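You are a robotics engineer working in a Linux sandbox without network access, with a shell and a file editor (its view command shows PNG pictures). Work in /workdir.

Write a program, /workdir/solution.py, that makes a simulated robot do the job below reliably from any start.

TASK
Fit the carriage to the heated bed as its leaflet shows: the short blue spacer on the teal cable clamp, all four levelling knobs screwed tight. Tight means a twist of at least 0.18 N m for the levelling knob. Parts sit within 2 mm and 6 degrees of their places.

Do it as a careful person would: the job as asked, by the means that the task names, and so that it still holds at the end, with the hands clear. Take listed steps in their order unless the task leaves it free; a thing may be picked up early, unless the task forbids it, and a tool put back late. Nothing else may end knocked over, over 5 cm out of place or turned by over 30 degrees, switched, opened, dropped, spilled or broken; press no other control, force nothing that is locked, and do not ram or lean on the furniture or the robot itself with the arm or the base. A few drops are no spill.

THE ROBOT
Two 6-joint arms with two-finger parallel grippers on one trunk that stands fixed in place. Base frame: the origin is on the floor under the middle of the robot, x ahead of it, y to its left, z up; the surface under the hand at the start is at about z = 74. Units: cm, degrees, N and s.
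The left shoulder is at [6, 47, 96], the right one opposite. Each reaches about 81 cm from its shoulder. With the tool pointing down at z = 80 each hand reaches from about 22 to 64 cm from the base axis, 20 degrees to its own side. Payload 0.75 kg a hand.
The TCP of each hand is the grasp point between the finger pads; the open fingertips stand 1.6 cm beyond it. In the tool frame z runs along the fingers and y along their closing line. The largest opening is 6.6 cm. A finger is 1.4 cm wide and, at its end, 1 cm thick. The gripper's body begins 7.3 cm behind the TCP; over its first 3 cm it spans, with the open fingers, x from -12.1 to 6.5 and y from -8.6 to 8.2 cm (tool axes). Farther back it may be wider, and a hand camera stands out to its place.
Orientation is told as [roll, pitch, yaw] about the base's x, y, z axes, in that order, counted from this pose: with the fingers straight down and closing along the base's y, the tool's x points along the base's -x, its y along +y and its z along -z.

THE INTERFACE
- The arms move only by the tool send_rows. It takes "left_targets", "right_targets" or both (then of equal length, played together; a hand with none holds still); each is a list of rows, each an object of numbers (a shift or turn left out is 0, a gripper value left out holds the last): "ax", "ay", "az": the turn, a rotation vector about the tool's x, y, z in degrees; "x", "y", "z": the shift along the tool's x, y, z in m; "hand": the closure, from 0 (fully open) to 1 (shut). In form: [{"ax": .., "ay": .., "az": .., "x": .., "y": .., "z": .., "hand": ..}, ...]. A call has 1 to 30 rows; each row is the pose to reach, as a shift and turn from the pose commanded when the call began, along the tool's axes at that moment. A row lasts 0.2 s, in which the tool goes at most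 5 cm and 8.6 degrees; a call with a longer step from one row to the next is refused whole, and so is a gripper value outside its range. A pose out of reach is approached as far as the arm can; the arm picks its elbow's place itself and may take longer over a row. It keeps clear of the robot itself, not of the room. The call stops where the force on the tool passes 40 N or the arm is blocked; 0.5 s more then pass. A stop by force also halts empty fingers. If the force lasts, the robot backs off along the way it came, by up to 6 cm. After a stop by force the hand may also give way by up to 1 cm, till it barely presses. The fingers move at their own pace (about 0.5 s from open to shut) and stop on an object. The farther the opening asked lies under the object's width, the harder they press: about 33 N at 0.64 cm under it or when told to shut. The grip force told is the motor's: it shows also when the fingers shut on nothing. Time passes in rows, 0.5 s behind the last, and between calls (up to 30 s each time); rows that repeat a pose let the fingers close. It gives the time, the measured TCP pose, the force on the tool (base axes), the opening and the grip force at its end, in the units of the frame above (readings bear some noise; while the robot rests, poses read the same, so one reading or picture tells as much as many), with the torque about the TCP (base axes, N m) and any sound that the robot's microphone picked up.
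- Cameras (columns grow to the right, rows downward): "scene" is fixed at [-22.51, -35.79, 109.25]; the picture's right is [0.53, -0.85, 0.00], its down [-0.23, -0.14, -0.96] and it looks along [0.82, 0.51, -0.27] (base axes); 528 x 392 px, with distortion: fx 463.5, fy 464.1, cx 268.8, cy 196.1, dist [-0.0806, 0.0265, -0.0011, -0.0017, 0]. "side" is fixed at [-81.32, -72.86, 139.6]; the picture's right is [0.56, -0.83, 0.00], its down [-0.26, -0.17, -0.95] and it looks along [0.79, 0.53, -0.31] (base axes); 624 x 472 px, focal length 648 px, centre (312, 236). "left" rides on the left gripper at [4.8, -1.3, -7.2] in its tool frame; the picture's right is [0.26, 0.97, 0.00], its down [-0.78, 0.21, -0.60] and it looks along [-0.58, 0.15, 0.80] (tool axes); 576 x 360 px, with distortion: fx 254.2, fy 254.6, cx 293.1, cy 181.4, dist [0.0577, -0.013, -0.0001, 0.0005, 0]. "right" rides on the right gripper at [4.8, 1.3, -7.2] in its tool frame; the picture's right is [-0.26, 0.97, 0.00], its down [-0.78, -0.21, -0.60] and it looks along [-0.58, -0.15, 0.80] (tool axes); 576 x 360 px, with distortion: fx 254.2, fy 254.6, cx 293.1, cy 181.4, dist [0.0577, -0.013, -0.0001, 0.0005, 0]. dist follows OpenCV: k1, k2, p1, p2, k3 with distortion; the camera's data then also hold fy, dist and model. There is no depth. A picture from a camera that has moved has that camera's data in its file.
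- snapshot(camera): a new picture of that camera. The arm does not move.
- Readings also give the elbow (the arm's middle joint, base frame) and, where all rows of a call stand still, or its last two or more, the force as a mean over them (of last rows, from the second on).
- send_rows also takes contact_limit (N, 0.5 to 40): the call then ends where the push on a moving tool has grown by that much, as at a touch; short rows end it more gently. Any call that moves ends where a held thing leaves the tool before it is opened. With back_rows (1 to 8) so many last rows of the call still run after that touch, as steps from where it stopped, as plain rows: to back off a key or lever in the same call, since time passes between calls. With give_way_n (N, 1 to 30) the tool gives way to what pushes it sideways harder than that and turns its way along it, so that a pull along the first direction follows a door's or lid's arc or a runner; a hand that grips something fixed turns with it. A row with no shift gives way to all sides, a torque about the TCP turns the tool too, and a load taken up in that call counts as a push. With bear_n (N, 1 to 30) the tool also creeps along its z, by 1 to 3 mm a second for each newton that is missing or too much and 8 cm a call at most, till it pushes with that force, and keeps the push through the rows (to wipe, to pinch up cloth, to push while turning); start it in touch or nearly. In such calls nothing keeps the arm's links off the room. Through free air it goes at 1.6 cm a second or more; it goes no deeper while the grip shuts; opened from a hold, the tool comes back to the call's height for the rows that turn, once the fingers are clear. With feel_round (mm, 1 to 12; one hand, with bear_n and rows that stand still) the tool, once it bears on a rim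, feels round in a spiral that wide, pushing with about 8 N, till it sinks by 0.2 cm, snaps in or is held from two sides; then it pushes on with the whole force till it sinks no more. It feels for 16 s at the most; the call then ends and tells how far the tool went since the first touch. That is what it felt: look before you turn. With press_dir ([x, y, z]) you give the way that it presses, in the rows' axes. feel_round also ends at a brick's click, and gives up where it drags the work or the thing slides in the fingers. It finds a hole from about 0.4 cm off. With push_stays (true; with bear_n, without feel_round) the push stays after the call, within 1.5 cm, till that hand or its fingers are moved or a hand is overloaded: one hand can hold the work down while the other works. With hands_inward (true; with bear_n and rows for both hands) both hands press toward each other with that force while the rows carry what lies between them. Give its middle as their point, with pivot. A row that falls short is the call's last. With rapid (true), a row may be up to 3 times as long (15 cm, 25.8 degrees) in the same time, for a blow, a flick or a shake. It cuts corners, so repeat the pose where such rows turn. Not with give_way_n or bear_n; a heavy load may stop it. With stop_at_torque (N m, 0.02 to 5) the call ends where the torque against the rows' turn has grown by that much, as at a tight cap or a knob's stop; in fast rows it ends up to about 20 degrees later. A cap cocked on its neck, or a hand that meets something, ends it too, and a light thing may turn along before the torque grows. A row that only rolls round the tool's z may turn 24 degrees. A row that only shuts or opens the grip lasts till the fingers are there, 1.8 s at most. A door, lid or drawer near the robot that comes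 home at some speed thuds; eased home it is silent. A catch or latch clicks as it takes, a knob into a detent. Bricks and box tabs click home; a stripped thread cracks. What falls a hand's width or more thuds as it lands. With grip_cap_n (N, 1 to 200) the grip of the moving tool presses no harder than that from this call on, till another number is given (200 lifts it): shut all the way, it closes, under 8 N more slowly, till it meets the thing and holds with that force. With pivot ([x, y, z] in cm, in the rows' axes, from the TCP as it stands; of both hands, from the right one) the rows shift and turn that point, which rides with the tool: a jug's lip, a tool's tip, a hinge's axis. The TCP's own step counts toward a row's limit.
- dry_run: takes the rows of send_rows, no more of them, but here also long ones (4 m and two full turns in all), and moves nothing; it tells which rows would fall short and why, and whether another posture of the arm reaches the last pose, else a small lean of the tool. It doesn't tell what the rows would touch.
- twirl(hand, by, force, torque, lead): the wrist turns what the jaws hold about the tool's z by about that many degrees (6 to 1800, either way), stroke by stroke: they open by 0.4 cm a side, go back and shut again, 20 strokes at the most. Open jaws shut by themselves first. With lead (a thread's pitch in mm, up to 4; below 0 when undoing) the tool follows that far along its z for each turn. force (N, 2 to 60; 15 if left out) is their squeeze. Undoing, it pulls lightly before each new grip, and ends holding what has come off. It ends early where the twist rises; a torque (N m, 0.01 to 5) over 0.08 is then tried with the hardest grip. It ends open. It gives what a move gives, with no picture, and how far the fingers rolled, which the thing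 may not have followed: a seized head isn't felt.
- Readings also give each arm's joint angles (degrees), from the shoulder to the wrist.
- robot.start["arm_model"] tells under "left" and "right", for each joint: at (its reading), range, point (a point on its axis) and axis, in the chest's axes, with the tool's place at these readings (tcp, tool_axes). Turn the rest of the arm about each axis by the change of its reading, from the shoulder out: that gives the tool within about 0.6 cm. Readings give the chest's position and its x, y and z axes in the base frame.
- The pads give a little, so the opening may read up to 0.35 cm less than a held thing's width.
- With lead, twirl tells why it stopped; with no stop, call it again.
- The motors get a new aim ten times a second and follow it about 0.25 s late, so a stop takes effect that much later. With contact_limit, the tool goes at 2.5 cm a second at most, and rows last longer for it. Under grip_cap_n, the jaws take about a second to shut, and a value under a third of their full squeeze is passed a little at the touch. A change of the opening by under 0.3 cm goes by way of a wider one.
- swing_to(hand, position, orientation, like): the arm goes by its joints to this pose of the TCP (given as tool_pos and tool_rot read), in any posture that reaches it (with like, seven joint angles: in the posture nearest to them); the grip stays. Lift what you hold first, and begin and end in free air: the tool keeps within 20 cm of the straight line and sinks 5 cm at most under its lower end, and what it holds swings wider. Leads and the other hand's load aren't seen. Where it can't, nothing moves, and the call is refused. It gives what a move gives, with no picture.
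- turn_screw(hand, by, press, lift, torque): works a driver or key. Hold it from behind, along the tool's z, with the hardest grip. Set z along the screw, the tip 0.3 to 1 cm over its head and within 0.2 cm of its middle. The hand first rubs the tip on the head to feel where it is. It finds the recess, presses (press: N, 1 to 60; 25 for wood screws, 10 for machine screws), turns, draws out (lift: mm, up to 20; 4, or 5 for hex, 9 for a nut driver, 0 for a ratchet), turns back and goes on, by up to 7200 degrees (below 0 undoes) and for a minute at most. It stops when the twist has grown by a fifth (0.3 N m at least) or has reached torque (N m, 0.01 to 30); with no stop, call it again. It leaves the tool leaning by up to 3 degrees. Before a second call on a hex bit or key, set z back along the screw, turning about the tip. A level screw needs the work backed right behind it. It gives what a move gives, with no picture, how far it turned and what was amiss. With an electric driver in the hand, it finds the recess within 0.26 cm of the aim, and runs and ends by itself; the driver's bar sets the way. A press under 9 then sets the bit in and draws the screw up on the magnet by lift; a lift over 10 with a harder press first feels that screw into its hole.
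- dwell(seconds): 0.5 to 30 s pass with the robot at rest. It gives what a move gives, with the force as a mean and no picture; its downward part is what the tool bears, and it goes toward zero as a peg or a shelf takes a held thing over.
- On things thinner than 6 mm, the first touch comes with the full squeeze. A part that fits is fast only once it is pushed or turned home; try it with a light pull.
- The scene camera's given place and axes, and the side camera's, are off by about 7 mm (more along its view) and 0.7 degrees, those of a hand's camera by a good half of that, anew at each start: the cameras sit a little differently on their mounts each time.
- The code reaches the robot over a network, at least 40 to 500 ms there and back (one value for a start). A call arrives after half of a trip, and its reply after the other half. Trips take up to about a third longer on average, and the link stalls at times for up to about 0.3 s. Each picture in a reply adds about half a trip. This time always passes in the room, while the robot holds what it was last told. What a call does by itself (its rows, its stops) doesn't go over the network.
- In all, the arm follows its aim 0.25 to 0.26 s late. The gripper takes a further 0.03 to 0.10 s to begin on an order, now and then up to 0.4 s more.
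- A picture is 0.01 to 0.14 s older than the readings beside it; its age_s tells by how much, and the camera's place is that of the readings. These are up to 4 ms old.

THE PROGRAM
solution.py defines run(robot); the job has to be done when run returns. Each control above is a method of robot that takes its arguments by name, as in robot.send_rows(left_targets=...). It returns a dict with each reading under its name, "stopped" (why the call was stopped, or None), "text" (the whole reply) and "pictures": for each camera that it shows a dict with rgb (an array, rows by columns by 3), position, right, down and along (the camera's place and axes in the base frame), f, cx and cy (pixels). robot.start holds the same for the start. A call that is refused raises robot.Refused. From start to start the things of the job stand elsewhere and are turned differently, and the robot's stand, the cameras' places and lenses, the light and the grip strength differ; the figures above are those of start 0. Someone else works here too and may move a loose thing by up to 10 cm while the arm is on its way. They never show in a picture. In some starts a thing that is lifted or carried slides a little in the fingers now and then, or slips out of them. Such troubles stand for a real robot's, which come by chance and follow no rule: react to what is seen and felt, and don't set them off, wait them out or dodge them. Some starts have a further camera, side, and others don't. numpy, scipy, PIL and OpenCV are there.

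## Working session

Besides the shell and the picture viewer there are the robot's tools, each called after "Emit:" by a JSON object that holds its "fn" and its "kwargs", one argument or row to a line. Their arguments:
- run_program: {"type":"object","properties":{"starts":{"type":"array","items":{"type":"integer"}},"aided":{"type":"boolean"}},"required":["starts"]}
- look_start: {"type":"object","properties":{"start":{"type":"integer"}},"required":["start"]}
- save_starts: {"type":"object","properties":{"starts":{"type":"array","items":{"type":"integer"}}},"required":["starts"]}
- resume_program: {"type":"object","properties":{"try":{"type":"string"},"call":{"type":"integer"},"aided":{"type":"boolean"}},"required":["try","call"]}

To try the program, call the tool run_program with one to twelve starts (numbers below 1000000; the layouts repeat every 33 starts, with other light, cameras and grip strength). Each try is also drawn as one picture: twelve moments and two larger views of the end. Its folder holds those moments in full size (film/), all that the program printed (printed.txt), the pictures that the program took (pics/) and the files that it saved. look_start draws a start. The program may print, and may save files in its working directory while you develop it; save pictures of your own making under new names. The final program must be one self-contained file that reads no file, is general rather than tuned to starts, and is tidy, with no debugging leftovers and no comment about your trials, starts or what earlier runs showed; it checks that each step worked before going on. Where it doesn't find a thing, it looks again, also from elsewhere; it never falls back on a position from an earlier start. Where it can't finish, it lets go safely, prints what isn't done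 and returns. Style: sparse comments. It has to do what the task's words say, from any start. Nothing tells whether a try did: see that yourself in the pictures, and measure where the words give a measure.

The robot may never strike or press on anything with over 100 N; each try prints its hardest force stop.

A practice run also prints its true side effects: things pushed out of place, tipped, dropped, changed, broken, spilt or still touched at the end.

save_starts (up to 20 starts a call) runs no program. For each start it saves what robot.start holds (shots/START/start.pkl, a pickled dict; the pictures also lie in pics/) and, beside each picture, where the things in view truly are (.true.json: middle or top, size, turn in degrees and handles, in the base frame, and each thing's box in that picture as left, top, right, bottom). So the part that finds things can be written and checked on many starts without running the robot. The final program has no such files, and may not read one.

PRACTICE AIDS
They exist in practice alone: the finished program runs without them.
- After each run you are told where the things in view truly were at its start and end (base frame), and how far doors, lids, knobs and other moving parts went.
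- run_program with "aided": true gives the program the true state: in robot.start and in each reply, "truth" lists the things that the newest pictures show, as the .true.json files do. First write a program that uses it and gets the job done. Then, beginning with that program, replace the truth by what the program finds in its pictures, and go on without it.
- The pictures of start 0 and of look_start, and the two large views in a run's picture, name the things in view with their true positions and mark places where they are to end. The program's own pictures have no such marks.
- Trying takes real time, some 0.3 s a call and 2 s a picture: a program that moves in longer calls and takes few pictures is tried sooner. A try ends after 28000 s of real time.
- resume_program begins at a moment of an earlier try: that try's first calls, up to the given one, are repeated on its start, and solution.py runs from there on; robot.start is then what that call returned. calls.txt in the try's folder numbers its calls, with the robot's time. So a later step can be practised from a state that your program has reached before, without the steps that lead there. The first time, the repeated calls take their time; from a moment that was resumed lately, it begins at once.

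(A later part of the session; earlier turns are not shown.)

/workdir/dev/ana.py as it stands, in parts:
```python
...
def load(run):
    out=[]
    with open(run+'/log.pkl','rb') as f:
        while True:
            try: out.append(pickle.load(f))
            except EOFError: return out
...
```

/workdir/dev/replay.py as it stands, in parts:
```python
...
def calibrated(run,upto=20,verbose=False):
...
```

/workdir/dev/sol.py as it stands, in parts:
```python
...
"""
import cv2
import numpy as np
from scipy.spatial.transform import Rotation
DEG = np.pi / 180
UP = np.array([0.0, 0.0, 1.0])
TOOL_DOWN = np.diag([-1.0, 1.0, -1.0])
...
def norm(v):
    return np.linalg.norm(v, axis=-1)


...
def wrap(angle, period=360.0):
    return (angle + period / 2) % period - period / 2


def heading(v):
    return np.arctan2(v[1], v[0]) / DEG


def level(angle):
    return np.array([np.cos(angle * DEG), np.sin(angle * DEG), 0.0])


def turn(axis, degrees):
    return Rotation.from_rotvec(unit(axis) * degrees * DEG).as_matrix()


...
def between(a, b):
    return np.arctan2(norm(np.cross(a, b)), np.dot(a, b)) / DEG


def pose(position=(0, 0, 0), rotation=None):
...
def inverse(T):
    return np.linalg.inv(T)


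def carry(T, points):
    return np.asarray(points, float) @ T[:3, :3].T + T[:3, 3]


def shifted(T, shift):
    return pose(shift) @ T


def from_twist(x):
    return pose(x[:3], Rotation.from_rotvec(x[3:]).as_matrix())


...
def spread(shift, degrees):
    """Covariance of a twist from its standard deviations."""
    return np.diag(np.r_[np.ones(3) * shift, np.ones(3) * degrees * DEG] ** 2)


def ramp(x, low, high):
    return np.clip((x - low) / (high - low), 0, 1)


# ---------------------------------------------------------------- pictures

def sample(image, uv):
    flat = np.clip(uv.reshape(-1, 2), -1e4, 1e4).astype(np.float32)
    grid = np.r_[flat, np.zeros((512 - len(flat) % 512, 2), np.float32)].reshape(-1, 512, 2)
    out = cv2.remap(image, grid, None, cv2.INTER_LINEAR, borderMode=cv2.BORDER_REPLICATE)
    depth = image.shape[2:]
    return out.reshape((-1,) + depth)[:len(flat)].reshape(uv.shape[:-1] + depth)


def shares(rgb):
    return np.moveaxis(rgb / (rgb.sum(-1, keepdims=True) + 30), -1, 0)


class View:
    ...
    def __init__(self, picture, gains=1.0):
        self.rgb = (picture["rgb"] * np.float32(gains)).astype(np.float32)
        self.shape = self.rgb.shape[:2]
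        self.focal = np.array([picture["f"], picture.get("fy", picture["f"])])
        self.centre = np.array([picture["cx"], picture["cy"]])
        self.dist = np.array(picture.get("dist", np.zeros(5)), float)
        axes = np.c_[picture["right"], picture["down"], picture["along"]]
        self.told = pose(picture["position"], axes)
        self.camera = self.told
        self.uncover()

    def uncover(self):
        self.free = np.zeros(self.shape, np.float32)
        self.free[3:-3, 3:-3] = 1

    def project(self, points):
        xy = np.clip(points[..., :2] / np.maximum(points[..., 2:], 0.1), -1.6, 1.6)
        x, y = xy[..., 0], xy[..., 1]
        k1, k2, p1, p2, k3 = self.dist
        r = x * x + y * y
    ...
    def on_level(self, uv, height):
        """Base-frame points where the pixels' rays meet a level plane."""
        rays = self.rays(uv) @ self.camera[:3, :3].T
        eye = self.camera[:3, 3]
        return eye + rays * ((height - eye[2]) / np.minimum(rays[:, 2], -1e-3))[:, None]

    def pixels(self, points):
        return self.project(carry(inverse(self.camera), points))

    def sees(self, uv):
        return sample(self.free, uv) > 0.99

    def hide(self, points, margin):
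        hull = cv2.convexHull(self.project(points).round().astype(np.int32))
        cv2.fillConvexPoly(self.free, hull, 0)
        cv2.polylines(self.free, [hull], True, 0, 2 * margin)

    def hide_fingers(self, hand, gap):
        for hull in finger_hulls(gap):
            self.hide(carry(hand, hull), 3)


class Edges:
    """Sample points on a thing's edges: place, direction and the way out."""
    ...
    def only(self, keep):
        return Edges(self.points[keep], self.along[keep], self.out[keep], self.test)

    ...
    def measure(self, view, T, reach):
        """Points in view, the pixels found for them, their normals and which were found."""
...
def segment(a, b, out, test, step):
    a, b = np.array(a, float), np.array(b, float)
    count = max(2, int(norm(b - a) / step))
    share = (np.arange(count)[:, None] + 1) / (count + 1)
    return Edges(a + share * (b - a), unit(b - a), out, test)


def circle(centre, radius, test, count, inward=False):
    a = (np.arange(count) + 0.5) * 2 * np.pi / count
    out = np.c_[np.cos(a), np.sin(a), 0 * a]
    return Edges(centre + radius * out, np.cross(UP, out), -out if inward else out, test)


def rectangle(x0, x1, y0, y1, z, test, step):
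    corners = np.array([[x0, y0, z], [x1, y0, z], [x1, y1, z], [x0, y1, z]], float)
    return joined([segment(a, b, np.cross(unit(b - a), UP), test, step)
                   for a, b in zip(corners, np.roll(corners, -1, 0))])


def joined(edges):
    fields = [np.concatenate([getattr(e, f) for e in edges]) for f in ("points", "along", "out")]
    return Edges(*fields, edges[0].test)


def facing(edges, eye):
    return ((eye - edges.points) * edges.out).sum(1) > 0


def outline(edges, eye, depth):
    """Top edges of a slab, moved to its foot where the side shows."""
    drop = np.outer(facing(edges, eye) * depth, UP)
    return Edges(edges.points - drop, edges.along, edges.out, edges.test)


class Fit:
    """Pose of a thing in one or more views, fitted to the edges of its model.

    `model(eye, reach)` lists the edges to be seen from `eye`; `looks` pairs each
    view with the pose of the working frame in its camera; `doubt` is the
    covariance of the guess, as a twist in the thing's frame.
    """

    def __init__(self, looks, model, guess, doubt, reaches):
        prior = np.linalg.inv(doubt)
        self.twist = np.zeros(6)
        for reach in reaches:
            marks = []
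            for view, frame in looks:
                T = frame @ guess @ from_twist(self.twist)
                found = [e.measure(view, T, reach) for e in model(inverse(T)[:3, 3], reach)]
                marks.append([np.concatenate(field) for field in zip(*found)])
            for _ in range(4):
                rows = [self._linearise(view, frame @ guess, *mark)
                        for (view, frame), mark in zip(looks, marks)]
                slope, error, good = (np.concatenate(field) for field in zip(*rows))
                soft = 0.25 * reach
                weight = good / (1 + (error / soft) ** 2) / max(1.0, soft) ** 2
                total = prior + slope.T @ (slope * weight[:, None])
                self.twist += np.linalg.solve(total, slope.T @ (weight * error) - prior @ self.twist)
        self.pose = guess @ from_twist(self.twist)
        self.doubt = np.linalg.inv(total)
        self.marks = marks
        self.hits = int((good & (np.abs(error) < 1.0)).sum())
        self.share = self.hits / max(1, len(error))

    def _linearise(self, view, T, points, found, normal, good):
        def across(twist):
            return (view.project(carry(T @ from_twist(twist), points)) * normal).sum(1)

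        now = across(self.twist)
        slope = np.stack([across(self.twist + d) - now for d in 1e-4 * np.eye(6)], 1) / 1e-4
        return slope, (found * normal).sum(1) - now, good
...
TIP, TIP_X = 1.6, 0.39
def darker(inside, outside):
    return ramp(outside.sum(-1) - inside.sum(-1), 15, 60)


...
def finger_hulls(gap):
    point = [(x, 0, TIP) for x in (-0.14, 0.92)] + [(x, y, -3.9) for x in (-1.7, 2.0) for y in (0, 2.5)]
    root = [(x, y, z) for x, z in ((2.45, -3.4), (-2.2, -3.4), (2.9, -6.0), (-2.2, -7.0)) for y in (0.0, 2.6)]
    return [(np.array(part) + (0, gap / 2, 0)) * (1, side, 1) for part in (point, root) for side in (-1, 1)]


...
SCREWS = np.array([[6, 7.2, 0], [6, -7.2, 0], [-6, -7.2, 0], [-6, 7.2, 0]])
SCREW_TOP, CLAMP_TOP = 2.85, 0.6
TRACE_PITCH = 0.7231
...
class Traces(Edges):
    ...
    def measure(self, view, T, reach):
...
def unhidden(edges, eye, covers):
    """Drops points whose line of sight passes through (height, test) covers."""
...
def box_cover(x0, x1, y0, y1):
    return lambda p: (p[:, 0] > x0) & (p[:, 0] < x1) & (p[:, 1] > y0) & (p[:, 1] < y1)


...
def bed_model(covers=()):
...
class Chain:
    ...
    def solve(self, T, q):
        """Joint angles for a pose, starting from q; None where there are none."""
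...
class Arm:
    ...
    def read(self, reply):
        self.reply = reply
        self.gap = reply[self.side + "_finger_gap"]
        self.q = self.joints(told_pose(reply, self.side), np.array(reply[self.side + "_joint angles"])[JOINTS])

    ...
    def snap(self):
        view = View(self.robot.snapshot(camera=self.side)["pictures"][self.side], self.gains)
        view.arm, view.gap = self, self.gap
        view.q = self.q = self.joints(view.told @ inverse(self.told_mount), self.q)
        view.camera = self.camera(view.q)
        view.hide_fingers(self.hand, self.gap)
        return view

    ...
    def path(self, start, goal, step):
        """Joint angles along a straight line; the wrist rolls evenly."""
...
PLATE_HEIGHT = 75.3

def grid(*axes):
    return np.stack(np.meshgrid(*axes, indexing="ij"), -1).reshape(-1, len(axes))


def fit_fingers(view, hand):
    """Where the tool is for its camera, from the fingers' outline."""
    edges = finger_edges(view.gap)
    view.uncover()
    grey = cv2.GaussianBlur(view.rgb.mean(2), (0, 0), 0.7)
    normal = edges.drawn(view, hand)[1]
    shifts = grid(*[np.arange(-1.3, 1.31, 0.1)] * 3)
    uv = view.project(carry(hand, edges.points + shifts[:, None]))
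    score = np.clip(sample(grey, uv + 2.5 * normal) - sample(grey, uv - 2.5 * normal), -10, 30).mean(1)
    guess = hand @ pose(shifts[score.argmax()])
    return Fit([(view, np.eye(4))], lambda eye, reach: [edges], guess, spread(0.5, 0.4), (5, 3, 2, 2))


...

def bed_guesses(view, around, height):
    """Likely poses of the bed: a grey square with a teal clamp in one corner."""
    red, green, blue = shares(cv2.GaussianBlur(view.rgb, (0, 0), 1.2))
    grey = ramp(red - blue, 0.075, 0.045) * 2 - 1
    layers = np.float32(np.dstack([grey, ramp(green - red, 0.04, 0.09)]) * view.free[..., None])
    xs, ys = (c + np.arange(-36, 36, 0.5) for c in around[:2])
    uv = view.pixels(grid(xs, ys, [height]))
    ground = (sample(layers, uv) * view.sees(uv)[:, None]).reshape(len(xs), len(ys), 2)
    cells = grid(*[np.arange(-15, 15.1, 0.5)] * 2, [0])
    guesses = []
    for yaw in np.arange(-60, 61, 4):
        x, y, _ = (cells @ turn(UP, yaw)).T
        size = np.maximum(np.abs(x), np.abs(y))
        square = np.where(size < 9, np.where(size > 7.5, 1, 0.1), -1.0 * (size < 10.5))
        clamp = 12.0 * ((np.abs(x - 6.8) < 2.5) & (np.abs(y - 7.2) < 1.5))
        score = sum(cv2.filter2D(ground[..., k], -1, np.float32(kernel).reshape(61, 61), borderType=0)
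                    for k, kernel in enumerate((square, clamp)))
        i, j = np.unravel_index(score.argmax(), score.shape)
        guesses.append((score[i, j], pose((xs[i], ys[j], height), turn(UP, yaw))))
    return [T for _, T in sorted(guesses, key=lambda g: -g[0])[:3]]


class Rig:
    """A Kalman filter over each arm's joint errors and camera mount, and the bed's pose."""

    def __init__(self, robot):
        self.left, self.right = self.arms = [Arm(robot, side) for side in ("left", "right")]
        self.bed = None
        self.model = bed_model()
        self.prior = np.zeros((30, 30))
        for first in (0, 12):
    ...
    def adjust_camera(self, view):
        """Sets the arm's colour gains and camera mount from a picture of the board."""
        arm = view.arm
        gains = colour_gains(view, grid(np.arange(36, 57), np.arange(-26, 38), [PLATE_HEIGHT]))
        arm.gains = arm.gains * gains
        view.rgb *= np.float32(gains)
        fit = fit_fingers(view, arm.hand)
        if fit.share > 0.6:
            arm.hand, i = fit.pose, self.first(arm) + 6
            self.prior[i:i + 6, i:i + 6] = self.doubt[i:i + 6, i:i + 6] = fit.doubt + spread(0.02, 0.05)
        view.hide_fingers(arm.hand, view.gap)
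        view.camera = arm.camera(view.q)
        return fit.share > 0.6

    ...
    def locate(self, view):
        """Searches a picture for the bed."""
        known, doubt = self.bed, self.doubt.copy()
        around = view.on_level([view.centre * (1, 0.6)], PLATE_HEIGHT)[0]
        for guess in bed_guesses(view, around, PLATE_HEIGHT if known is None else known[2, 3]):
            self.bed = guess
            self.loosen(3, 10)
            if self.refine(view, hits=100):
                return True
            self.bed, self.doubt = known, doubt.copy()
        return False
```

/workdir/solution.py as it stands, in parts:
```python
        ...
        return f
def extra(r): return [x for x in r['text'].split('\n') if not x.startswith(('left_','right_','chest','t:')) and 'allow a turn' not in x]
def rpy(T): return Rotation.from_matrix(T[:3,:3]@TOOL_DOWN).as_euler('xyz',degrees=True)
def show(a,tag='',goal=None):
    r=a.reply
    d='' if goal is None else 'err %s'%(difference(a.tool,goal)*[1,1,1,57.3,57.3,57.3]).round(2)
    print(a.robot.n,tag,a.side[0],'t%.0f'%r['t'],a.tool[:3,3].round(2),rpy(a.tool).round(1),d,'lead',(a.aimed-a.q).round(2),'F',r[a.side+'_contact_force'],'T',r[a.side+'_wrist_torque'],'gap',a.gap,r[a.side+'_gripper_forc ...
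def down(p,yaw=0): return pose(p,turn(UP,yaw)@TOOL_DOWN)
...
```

View /workdir/tmp/m.png

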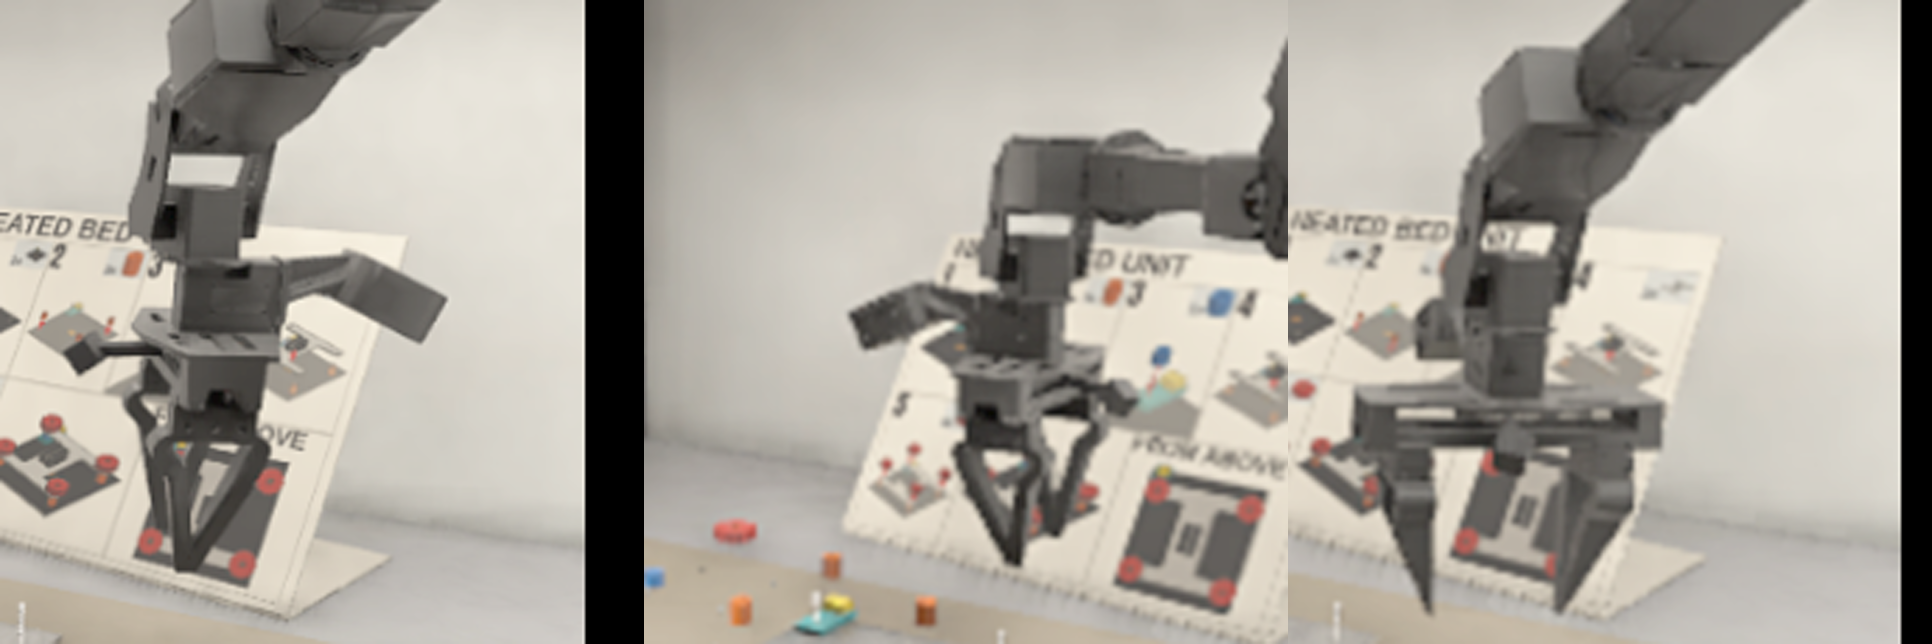

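```bash
cd /workdir; cp -r src tmp/src_old; cat > src/c_parts.py <<'E'
# ---------------------------------------------------------------- the parts

def block(T, x, y, top, rounding=0.0):
    """An obstacle: all that lies under a rounded rectangle in frame T."""
    return inverse(T @ pose((np.mean(x), np.mean(y), top))), np.array([np.ptp(x), np.ptp(y)]) / 2, rounding


def leaned(lean):
    """The tool's axes on an upright part; a positive lean lowers the camera's side."""
    return TOOL_DOWN @ turn((0, 1, 0), -lean)


def lean_of(held):
    return np.arctan2(-held[0, 2], -held[2, 2]) / DEG


class Spacer:
    """A round part. Its frame sits at its middle, with z along its bore."""

    SPINS, LEANS = range(0, 360, 15), (0, 10, -10, 18, -18, 26, -26, 32, -32, 38, 44, 50, -50, 58, -58, 66, -66)

    def __init__(self, name, radius, height, hue, hue_width):
        self.name, self.radius, self.height = name, radius, height
        self.hue, self.hue_width = hue, hue_width
        self.width, self.opening = 2 * radius, 2 * radius + 1.6
        self.hulls = [np.concatenate([circle(s * height / 2 * UP, radius, None, 12).points for s in (-1, 1)])]

    def rise(self, axis):
        """Height of the middle above the lowest point."""
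        return self.height / 2 * abs(axis[2]) + self.radius * norm(axis[:2])

    def blocks(self, T):
        radius = self.radius + 0.3 * norm(T[:2, 2])
        return [block(pose(T[:3, 3]), (0, 0), (0, 0), self.rise(T[:3, 2]), radius)]

    def grip(self, lean, slant):
        """Where the part's middle is to lie in the tool's frame."""
        depth = (self.height / 2 - 0.27 - 0.65 * np.sin(slant * DEG)) / np.cos(slant * DEG)
        return np.array([TIP_X, 0, TIP - min(depth, 0.6)])

    def settled(self, T):
        """The pose as it must be at rest, with a level y axis."""
        axis = T[:3, 2] * np.sign(T[2, 2])
        slope = 0 if axis[2] > 0.85 else 90 if axis[2] < 0.3 else between(axis, UP)
        return pose(T[:3, 3], turn(UP, heading(axis) * (slope > 0)) @ turn((0, 1, 0), slope))

    def squared(self, held):
        """The pose in the tool's frame as the pads square it."""
        return pose(held[:3, 3], leaned(wrap(lean_of(held), 180)).T)

    def postures(self):
        return [np.eye(3)] + [turn(UP, a) @ turn((0, 1, 0), 90) for a in range(0, 180, 30)]

    def tint(self, rgb):
        hsv = cv2.cvtColor(np.float32(rgb).reshape(-1, 1, 3), cv2.COLOR_RGB2HSV) if rgb.size else rgb
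        hue, saturation, value = np.moveaxis(hsv.reshape(rgb.shape), -1, 0)
        near = ramp(np.abs(wrap(hue - self.hue)), self.hue_width + 3, self.hue_width)
        return near * ramp(saturation, 0.42, 0.52) * ramp(value, 25, 45)

    def spots(self, view, height):
        """Places of the patches that have this part's colour and about its size."""
        mask = np.uint8(self.tint(view.smooth) * view.free > 0.5)
        _, _, stats, centres = cv2.connectedComponentsWithStats(mask)
        if len(centres) < 2:
            return []
        points = view.on_level(centres[1:], height)
        depth = carry(inverse(view.camera), points)[:, 2]
        size = stats[1:, 4] * (depth / view.focal[0]) ** 2 / (self.radius * (2 * self.radius + self.height))
        return list(points[(size > 0.4) & (size < 2.4) & (stats[1:, 4] > 12)])

    def outer_test(self, inside, outside):
        return self.tint(inside) * (1 - self.tint(outside))

    def face_test(self, inside, outside):
        return self.tint(inside) * np.maximum(1 - self.tint(outside), darker(outside, inside))

    def bore_test(self, inside, outside):
        return self.tint(inside) * darker(outside, inside)

    def model(self, eye, reach):
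        top = np.copysign(self.height / 2, eye[2])
        rim, foot = (circle(z * UP, self.radius, self.outer_test, 36) for z in (top, -top))
        edges = [rim.only(facing(rim, eye) != (abs(eye[2]) > abs(top))), foot.only(facing(foot, eye))]
        if abs(eye[2]) > 0.5 * norm(eye) and reach < 5:
            edges.append(circle(top * UP, 0.26, self.bore_test, 16, inward=True))
        aside = np.arccos(min(1, self.radius / max(norm(eye[:2]), 1e-6))) / DEG
        outs = [level(heading(eye) + s * aside) for s in (-1, 1) if aside > 65]
        return edges + [segment(self.radius * o + top * UP, self.radius * o - top * UP, o, self.outer_test, 0.2)
                        for o in outs]

    def fit(self, view, frame, guess, doubt):
        return Fit(view, frame, self.model, guess, doubt, (12, 8, 5, 3, 2, 2))


class Knob(Spacer):
    TEETH = 14
    LEANS = (0, 10, -10, 18, -18, 26, -26, 32, -32, 38, 44)

    def grip(self, lean, slant):
        return super().grip(lean, slant) * (lean != 0, 1, 1) + (0, 0, 0.1)

    def settled(self, T):
        slope = between(T[:3, 2], UP)
        slope *= slope > 6
        return pose(T[:3, 3], turn(UP, heading(T[:3, 2]) * (slope > 0)) @ turn((0, 1, 0), slope))

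    def postures(self):
        return [np.eye(3)] + [turn(level(a), 28) for a in range(0, 360, 90)]

    def teeth(self, radius, phase):
        angles = (np.arange(self.TEETH)[:, None] + phase + (-0.09, 0.09)).ravel() * 360 / self.TEETH
        out = np.array([level(a) for a in angles])
        return Edges(radius * out + self.height / 2 * UP, np.cross(UP, out), out, self.face_test)

    def flanks(self):
        sides = np.tile([-1, 1], self.TEETH)
        out = np.array([level(a) for a in (np.arange(2 * self.TEETH) // 2 + 0.25 * sides) * 360 / self.TEETH])
        ahead = np.cross(UP, out) * sides[:, None]
        return Edges(1.9 * out + self.height / 2 * UP, out - 0.7 * ahead, ahead + 0.7 * out, self.face_test)

    def model(self, eye, reach):
        top = self.height / 2
        ring = circle(top * UP, 0.41, self.outer_test, 20, inward=True)
        if reach > 3:
            rim, foot = (circle(z * UP, r, self.outer_test, 42) for z, r in ((top, 1.9), (top - 1.1, 1.95)))
            return [rim.only(~facing(rim, eye)), foot.only(facing(foot, eye)), ring]
        return [self.teeth(2.0, 0), self.teeth(1.8, 0.5), self.flanks(), ring]

    def fit(self, view, frame, guess, doubt):
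        rough = Fit(view, frame, self.model, guess, doubt, (18, 12, 8, 5, 4))
        doubt = 4 * rough.doubt * np.outer(*[np.arange(6) < 5] * 2) + spread(0.1, [2, 2, 5])
        spins = [pose(rotation=turn(UP, k * 120 / self.TEETH)) for k in range(3)]
        return max((Fit(view, frame, self.model, rough.pose @ spin, doubt, (3, 2, 2)) for spin in spins),
                   key=lambda fit: fit.share)


ARM_HALF, SPINE_HALF = 1.1, 2.5
BLOCK = np.array([2.15, 1.38, 0.9])


def metal_test(inside, outside):
    (ri, _, bi), (ro, _, bo) = shares(inside), shares(outside)
    plain = ramp(np.abs(ri - bi), 0.075, 0.05) * ramp(inside.sum(-1), 150, 220)
    return plain * np.maximum(ramp((ro - bo) - (ri - bi), 0.015, 0.04), darker(outside, inside))


def block_test(inside, outside):
    return darker(inside, outside) * ramp(inside.sum(-1), 380, 300)


def carriage_cover(margin):
    def covered(p):
        x, y = np.abs(p.T)
        arm = np.hypot(x - 6, np.maximum(y - 7.2, 0)) < ARM_HALF + margin
        return arm | ((x < 6) & (y < SPINE_HALF + margin))
    return covered


def block_covers(middle):
    return [(middle + z * BLOCK[2], box_cover(-2.45, 2.45, -1.65, 1.65)) for z in (-0.4, 0.2, 1)]


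def carriage_model(middle):
    """The carriage's edges, with the middle of its belt block at the given height."""
    lines, holes, deck = [], [], (middle - BLOCK[2]) * UP
    for screw in SCREWS:
        flip = np.sign(screw)
        lines += [segment(flip * a + deck, flip * b + deck, flip * out, metal_test, 0.35) for a, b, out in (
            ((6 + ARM_HALF, 0, 0), (6 + ARM_HALF, 7.2, 0), (1, 0, 0)),
            ((6 - ARM_HALF, SPINE_HALF + 0.5, 0), (6 - ARM_HALF, 7.2, 0), (-1, 0, 0)),
            ((0, SPINE_HALF, 0), (5.5 - ARM_HALF, SPINE_HALF, 0), (0, 1, 0)))]
        end = circle(screw + deck, ARM_HALF, metal_test, 20)
        lines.append(end.only(end.out[:, 1] * flip[1] > 0))
    plate = joined(lines)
    top = rectangle(-BLOCK[0], BLOCK[0], -BLOCK[1], BLOCK[1], middle + BLOCK[2], block_test, 0.3)
    return lambda eye, reach: [unhidden(plate, eye, block_covers(middle)), outline(top, eye, 2 * BLOCK[2])]


def assembled_model():
    deck = [(z, carriage_cover(0.25)) for z in (SPACER_TOP, DECK)]
    bed, carriage = bed_model(deck + block_covers(DECK + BLOCK[2])), carriage_model(DECK + BLOCK[2])
    return lambda eye, reach: bed(eye, reach) + carriage(eye, reach)


class Carriage:
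    """Held by its belt block, where its frame sits; x runs along the spine."""

    SPINS, LEANS = (90, 270), (-34, -28, -20, -10, 0, 10, 20, 28, 35)
    SLABS = [((-7.1, -4.9), (-8.3, 8.3)), ((4.9, 7.1), (-8.3, 8.3)), ((-5.5, 5.5), (-SPINE_HALF, SPINE_HALF))]
    name, width, opening, height = "carriage", 2 * BLOCK[0], 6.2, 2 * BLOCK[2]
    grip = Spacer.grip

    def __init__(self):
        self.model = carriage_model(0)
        self.hulls = [grid(x, y, (SPACER_TOP - DECK - BLOCK[2], -BLOCK[2])) for x, y in self.SLABS]
        self.hulls.append(grid(*np.outer(BLOCK, (-1, 1))))

    def blocks(self, T):
        slabs = [block(T, x, y, -BLOCK[2]) for x, y in self.SLABS]
        return slabs + [block(T, *np.outer(BLOCK[:2], (-1, 1)), BLOCK[2])]

    def settled(self, T):
        return T

    squared = settled

    def fit(self, view, frame, guess, doubt):
        return Fit(view, frame, self.model, guess, doubt, (18, 12, 8, 5, 3, 2, 2))

    def guesses(self, view, around):
        """Likely poses: a bright H with a dark block in its middle."""
        red, _, blue = shares(view.smooth)
        light = np.log(view.smooth.mean(2) + 20)
        layers = np.dstack([ramp(red - blue, 0.075, 0.045), light - np.median(light[view.free > 0])])
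        x, y = np.abs(PATTERN_CELLS[:, :2].T)
        metal, halo = carriage_cover(0)(PATTERN_CELLS[:, :2]), carriage_cover(1.5)(PATTERN_CELLS[:, :2])
        dark = (x < BLOCK[0]) & (y < BLOCK[1])
        shape = metal / metal.sum() - (halo & ~metal) / (halo & ~metal).sum()
        bright = shape + (metal & ~dark) / (metal & ~dark).sum() * 0.5 - dark / dark.sum() * 0.5
        return matches(view, layers, (shape, bright), around, range(0, 180, 6))


TALL = Spacer("tall spacer", 0.775, 1.8, 20.5, 5.5)
SHORT = Spacer("short spacer", 0.775, 1.2, 210, 15)
KNOB = Knob("levelling knob", 2.0, 1.5, 2, 10)
CARRIAGE = Carriage()


class Thing:
    def __init__(self, kind, T):
        self.kind, self.pose = kind, T

    @property
    def place(self):
        return self.pose[:3, 3]
E
python3 - <<'E'
import re
p='/workdir/src/a_geom.py'; s=open(p).read()
s=s.replace('''def ramp(x, low, high):
    return np.clip((x - low) / (high - low), 0, 1)
''','''def ramp(x, low, high):
    return np.clip((x - low) / (high - low), 0, 1)


def grid(*axes):
    return np.stack(np.meshgrid(*axes, indexing="ij"), -1).reshape(-1, len(axes))
''').replace('import cv2\n','import copy\n\nimport cv2\n')
open(p,'w').write(s)

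p='/workdir/src/b_view.py'; s=open(p).read()
s=s.replace('''        self.shape = self.rgb.shape[:2]
''','')
s=s.replace('''        self.camera = self.told
        self.uncover()

    def uncover(self):
        self.free = np.zeros(self.shape, np.float32)
        self.free[3:-3, 3:-3] = 1
''','''        self.camera = self.told
        self.uncover()

    @property
    def smooth(self):
        return cv2.GaussianBlur(self.rgb, (0, 0), 0.9)

    def uncover(self):
        self.free = np.zeros(self.rgb.shape[:2], np.float32)
        self.free[3:-3, 3:-3] = 1
''')
s=s.replace('''    def hide(self, points, margin):
        hull = cv2.convexHull(self.project(points).round().astype(np.int32))
        cv2.fillConvexPoly(self.free, hull, 0)
        cv2.polylines(self.free, [hull], True, 0, 2 * margin)

    def hide_fingers(self, hand, gap):
        for hull in finger_hulls(gap):
            self.hide(carry(hand, hull), 3)
''','''    def hide(self, T, hulls):
        self.free = self.free.copy()
        for points in hulls:
            hull = cv2.convexHull(self.project(carry(T, points)).round().astype(np.int32))
            cv2.fillConvexPoly(self.free, hull, 0)
            cv2.polylines(self.free, [hull], True, 0, 6)


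PATTERN_CELLS = grid(*[np.arange(-15, 15.1, 0.5)] * 2, [0])


def matches(view, layers, patterns, around, yaws):
    """The three level poses at which the patterns best match the picture's layers."""
    xs, ys = (c + np.arange(-36, 36, 0.5) for c in around[:2])
    uv = view.pixels(grid(xs, ys, [around[2]]))
    ground = (sample(np.float32(layers), uv) * view.sees(uv)[:, None]).reshape(len(xs), len(ys), -1)
    found = []
    for yaw in yaws:
        spin = cv2.getRotationMatrix2D((30, 30), yaw, 1)
        kernels = [cv2.warpAffine(np.float32(p).reshape(61, 61), spin, (61, 61)) for p in patterns]
        score = sum(cv2.filter2D(ground[..., k], -1, kernel, borderType=0) for k, kernel in enumerate(kernels))
        i, j = np.unravel_index(score.argmax(), score.shape)
        found.append((score[i, j], pose((xs[i], ys[j], around[2]), turn(UP, yaw))))
    return [T for _, T in sorted(found, key=lambda f: -f[0])[:3]]
''')
a=s.index('class Fit:')
s=s[:a]+'''class Fit:
    """Pose of a thing in a view, fitted to the edges of its model.

    `frame` is the working frame's pose for the camera; `model(eye, reach)` lists the
    edges to be seen from `eye`; `doubt` is the covariance of the guess, as a twist in
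    the thing's frame; `reaches` are the search ranges of the rounds, in pixels.
    """

    def __init__(self, view, frame, model, guess, doubt, reaches):
        prior = np.linalg.inv(doubt)
        self.twist = np.zeros(6)
        for reach in reaches:
            T = frame @ guess @ from_twist(self.twist)
            marks = [edges.measure(view, T, reach) for edges in model(inverse(T)[:3, 3], reach)]
            points, found, normal, good = (np.concatenate(field) for field in zip(*marks))
            self.marks = points, found, normal, good  #D
            nudged = [frame @ guess @ from_twist(self.twist + d) for d in 1e-4 * np.eye(6)]
            now, *moved = [(view.project(carry(U, points)) * normal).sum(1) for U in [T] + nudged]
            slope, error = (np.array(moved) - now).T / 1e-4, (found * normal).sum(1) - now
            for _ in range(4):
                soft = 0.25 * reach
                weight = good / (1 + (error / soft) ** 2) / max(1.0, soft) ** 2
                total = prior + slope.T @ (slope * weight[:, None])
                step = np.linalg.solve(total, slope.T @ (weight * error) - prior @ self.twist)
                self.twist, error = self.twist + step, error - slope @ step
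        self.pose = guess @ from_twist(self.twist)
        self.doubt = np.linalg.inv(total)
        self.hits = int((good & (np.abs(error) < 1.0)).sum())
        self.share = self.hits / max(15, len(error))
'''
open(p,'w').write(s)

p='/workdir/src/c_models.py'; s=open(p).read()
s=s.replace('SCREW_TOP, CLAMP_TOP = 2.85, 0.6','SCREW_TOP, CLAMP_TOP, SPACER_TOP, DECK = 2.85, 0.6, 1.8, 2.2')
s=s.rstrip('\n')+'''


def bed_guesses(view, around):
    """Likely poses of the bed: a grey square with a teal clamp in one corner."""
    red, green, blue = shares(view.smooth)
    layers = np.dstack([ramp(red - blue, 0.075, 0.045) * 2 - 1, ramp(green - red, 0.04, 0.09)])
    x, y, _ = PATTERN_CELLS.T
    size = np.maximum(np.abs(x), np.abs(y))
    square = np.where(size < 9, np.where(size > 7.5, 1, 0.1), -1.0 * (size < 10.5))
    clamp = 12.0 * ((np.abs(x - 6.8) < 2.5) & (np.abs(y - 7.2) < 1.5))
    return matches(view, layers, (square, clamp), around, range(-60, 61, 4))


'''
open(p,'w').write(s)

p='/workdir/src/e_rig.py'; s=open(p).read()
a=s.index('def grid'); b=s.index('def fit_fingers'); s=s[:a]+s[b:]
a=s.index('def bed_guesses'); b=s.index('class Rig'); s=s[:a]+s[b:]
s=s.replace('Fit([(view, np.eye(4))], ','Fit(view, np.eye(4), ')
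s=s.replace("grey = cv2.GaussianBlur(view.rgb.mean(2), (0, 0), 0.7)","grey = view.smooth.mean(2)")
s=s.replace("view.hide_fingers(arm.hand, view.gap)","view.hide(arm.hand, finger_hulls(view.gap))")
s=s.replace('''        around = view.on_level([view.centre * (1, 0.6)], PLATE_HEIGHT)[0]
        for guess in bed_guesses(view, around, PLATE_HEIGHT if known is None else known[2, 3]):''','''        around = view.on_level([view.centre * (1, 0.6)], PLATE_HEIGHT if known is None else known[2, 3])[0]
        for guess in bed_guesses(view, around):''')
open(p,'w').write(s)

p='/workdir/src/d_arm.py'; s=open(p).read()
s=s.replace("view.hide_fingers(self.hand, self.gap)","view.hide(self.hand, finger_hulls(self.gap))")
open(p,'w').write(s)
E
cat > dev/build.py <<'E'
import sys,glob,os,re
os.chdir('/workdir')
final='--final' in sys.argv
text=''.join(open(f).read() for f in sorted(glob.glob('src/*.py')))
open('dev/sol.py','w').write(text+'\n\n'+open('dev/note.py').read())
if final:
    text=''.join(l for l in text.splitlines(True) if not l.rstrip().endswith('#D'))
else:
    for f in ['dev/note.py']+sys.argv[1:]:
        text+='\n\n'+open(f).read()
open('solution.py','w').write(text)
compile(text,'solution.py','exec'); print(len(text.split('\n')),'lines')
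E
cat > dev/note.py <<'E'
import pickle, time, sys
np.set_printoptions(suppress=True,precision=2,linewidth=250)
LOG=None
class Log:
    def __init__(s,robot,n=0):
        global LOG; LOG=s
        s.r=robot; s.start=robot.start; s.Refused=robot.Refused; s.f=open('log.pkl','wb'); s.n=n; s.t=0; s.truth=[]; s.put('start',{},robot.start)
    def put(s,n,kw,r):
        s.t=r.get('t',s.t); s.last=r
        if r.get('truth'): s.truth=r['truth']
        pickle.dump((n,kw,r),s.f); s.f.flush()
    def __getattr__(s,n):
        def f(**kw):
            r=getattr(s.r,n)(**kw); s.n+=1; s.put(n,kw,r); return r
        return f
def fmt(x):
    if isinstance(x,float): return '%.2f'%x
    if isinstance(x,np.ndarray) and x.shape==(4,4): return '<%s z%s y%.0f>'%(x[:3,3].round(2),x[:3,2].round(2),heading(x[:3,0]))
    return str(x)
def note(*a):
    print('%4d %4.0f'%(LOG.n,LOG.t) if LOG else '',*map(fmt,a),flush=True)
def truth(name,near):
    ts=[t for t in (LOG.truth if LOG else []) if name in t['name'] and 'kit' not in t['name'] and 'leaflet' not in t['name']]
    if not ts: return ''
    t=min(ts,key=lambda t:norm(np.array(t['centre'])[:2]-near[:2]))
    return 'TRUE %s y%.0f t%.0f'%(t['centre'],t['yaw'],t['tilt'])
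def felt(a):
    r=a.reply; s=a.side
    return 'F%s T%s gap%.2f %s'%(r[s+'_contact_force'],r[s+'_wrist_torque'],a.gap,[x for x in r['text'].split('\n') if not x.startswith(('left_','right_','chest','t:')) and 'allow a turn' not in x] or '')
def checkpoint(job,tag):
    if LOG is None: return
    robots=[a.robot for a in job.rig.arms]
    state=dict(arms=[{k:v for k,v in vars(a).items() if k not in('robot','reply')} for a in job.rig.arms],rig={k:getattr(job.rig,k) for k in('bed','doubt','prior')},
      job={k:v for k,v in vars(job).items() if k not in('rig','loose','fitted','held','working')},
      loose=[(t.kind.name,t.pose,vars(t).get('range')) for t in job.loose],fitted=[(t.kind.name,t.pose) for t in job.fitted],working=job.working and job.working.side)
    for a in state['arms']: a['chain']=vars(a['chain']); a['slack']=vars(a['slack'])
    pickle.dump(state,open('cp_%04d.pkl'%LOG.n,'wb')); note('CHECKPOINT',tag)
def restore(job,path):
    st=pickle.load(open(path,'rb')); kinds={k.name:k for k in(TALL,SHORT,KNOB,CARRIAGE)}
    for a,d in zip(job.rig.arms,st['arms']):
        vars(a.chain).update(d.pop('chain')); vars(a.slack).update(d.pop('slack')); vars(a).update(d)
    vars(job.rig).update(st['rig']); vars(job).update(st['job'])
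    job.loose=[Thing(kinds[n],T) for n,T,r in st['loose']]
    for t,(n,T,r) in zip(job.loose,st['loose']): t.range=r
    job.fitted=[Thing(kinds[n],T) for n,T in st['fitted']]
    job.working=st['working'] and getattr(job.rig,st['working'])
    if any(t.kind is CARRIAGE for t in job.fitted): job.rig.model=assembled_model()
E
python3 dev/build.py; cat > tmp/t.py <<'E'
import sys; sys.path.insert(0,'/workdir/dev')
from replay import *
t=time.time(); rig,V=calibrated('runs/010_start0',26,True); print(time.time()-t)
for v in V:
    if v.arm.side=='right' and v.n in (16,78,80,86):
        t=time.time(); gs=CARRIAGE.guesses(v,np.array([42,-20,77.0]))
        for g in gs:
            f=CARRIAGE.fit(v,inverse(v.camera),shifted(g,.6*UP),spread([1.5,1.5,.6],[5,5,6])); print(v.n,fmt(g),fmt(f.pose),f.hits,round(f.share,2))
        print(time.time()-t)
for v in V[:9]:
    print(v.n,[(k.name[:2],np.round(k.spots(v,75.6),1)[:,:2].tolist()) for k in (TALL,SHORT,KNOB) if len(k.spots(v,75.6))])
E
python3 tmp/t.py
```

```text
1058 lines
[(0, 3, 'l'), (1, 5, 'l'), (2, 7, 'l'), (3, 9, 'l'), (4, 12, 'r'), (5, 14, 'r'), (6, 16, 'r'), (7, 18, 'r'), (8, 21, 'l'), (9, 23, 'l'), (10, 25, 'l'), (11, 28, 'l'), (12, 30, 'l'), (13, 32, 'l'), (14, 34, 'l'), (15, 36, 'l'), (16, 38, 'l'), (17, 40, 'l'), (18, 42, 'l'), (19, 44, 'l'), (20, 46, 'l'), (21, 48, 'l'), (22, 51, 'l'), (23, 54, 'r'), (24, 56, 'r'), (25, 58, 'r'), (26, 61, 'r'), (27, 63, 'r'), (28, 67, 'r')] [46.74  5.26 75.31] -0.06732529147301905 [array([-0.9 , -0.1 , -0.19,  2.68, -0.4 ,  3.86]), array([-0.45, -0.17,  0.25, -0.15,  0.12, -1.01])]
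4.5341033935546875
16 <[ 40.5 -14.5  77. ] z[0. 0. 1.] y24> <[ 40.86 -15.67  76.97] z[-0.1   0.01  0.99] y27> 105 0.96
16 <[ 40.  -14.5  77. ] z[0. 0. 1.] y18> <[ 40.86 -15.67  76.97] z[-0.1   0.01  0.99] y27> 105 0.96
16 <[ 40.5 -14.5  77. ] z[0. 0. 1.] y30> <[ 40.86 -15.67  76.97] z[-0.1   0.01  0.99] y27> 105 0.96
0.5843784809112549
3 [('ta', [[52.5, 18.8], [59.7, 7.0]]), ('sh', [[55.3, 29.5]]), ('le', [[92.3, -11.0], [90.1, -21.6]])]
5 [('ta', [[59.8, 7.2], [52.6, 19.1], [65.3, 19.0], [91.9, 2.6]]), ('le', [[69.7, 31.9], [87.5, 7.3]])]
7 [('ta', [[59.4, 7.6]])]
9 [('ta', [[52.5, 18.8], [59.7, 6.9]]), ('le', [[76.9, -5.4]])]
12 [('ta', [[59.5, 7.1], [52.3, 18.9], [64.9, 18.7]]), ('sh', [[55.2, 29.2]]), ('le', [[57.5, 35.3], [69.7, 31.5]])]
14 [('ta', [[52.2, 19.0]]), ('sh', [[55.2, 29.4]]), ('le', [[36.2, 35.6], [57.4, 35.7], [49.0, 38.9]])]
16 [('ta', [[59.7, 7.0], [65.1, 18.6]]), ('le', [[76.7, -4.2]])]
18 [('ta', [[59.6, 7.2], [52.4, 19.0], [65.1, 18.8]]), ('sh', [[55.2, 29.3]]), ('le', [[57.6, 35.5], [69.4, 31.2]])]
21 [('sh', [[55.3, 29.4]]), ('le', [[36.4, 35.0], [49.3, 38.2], [57.8, 34.9], [69.6, 32.3]])]
```

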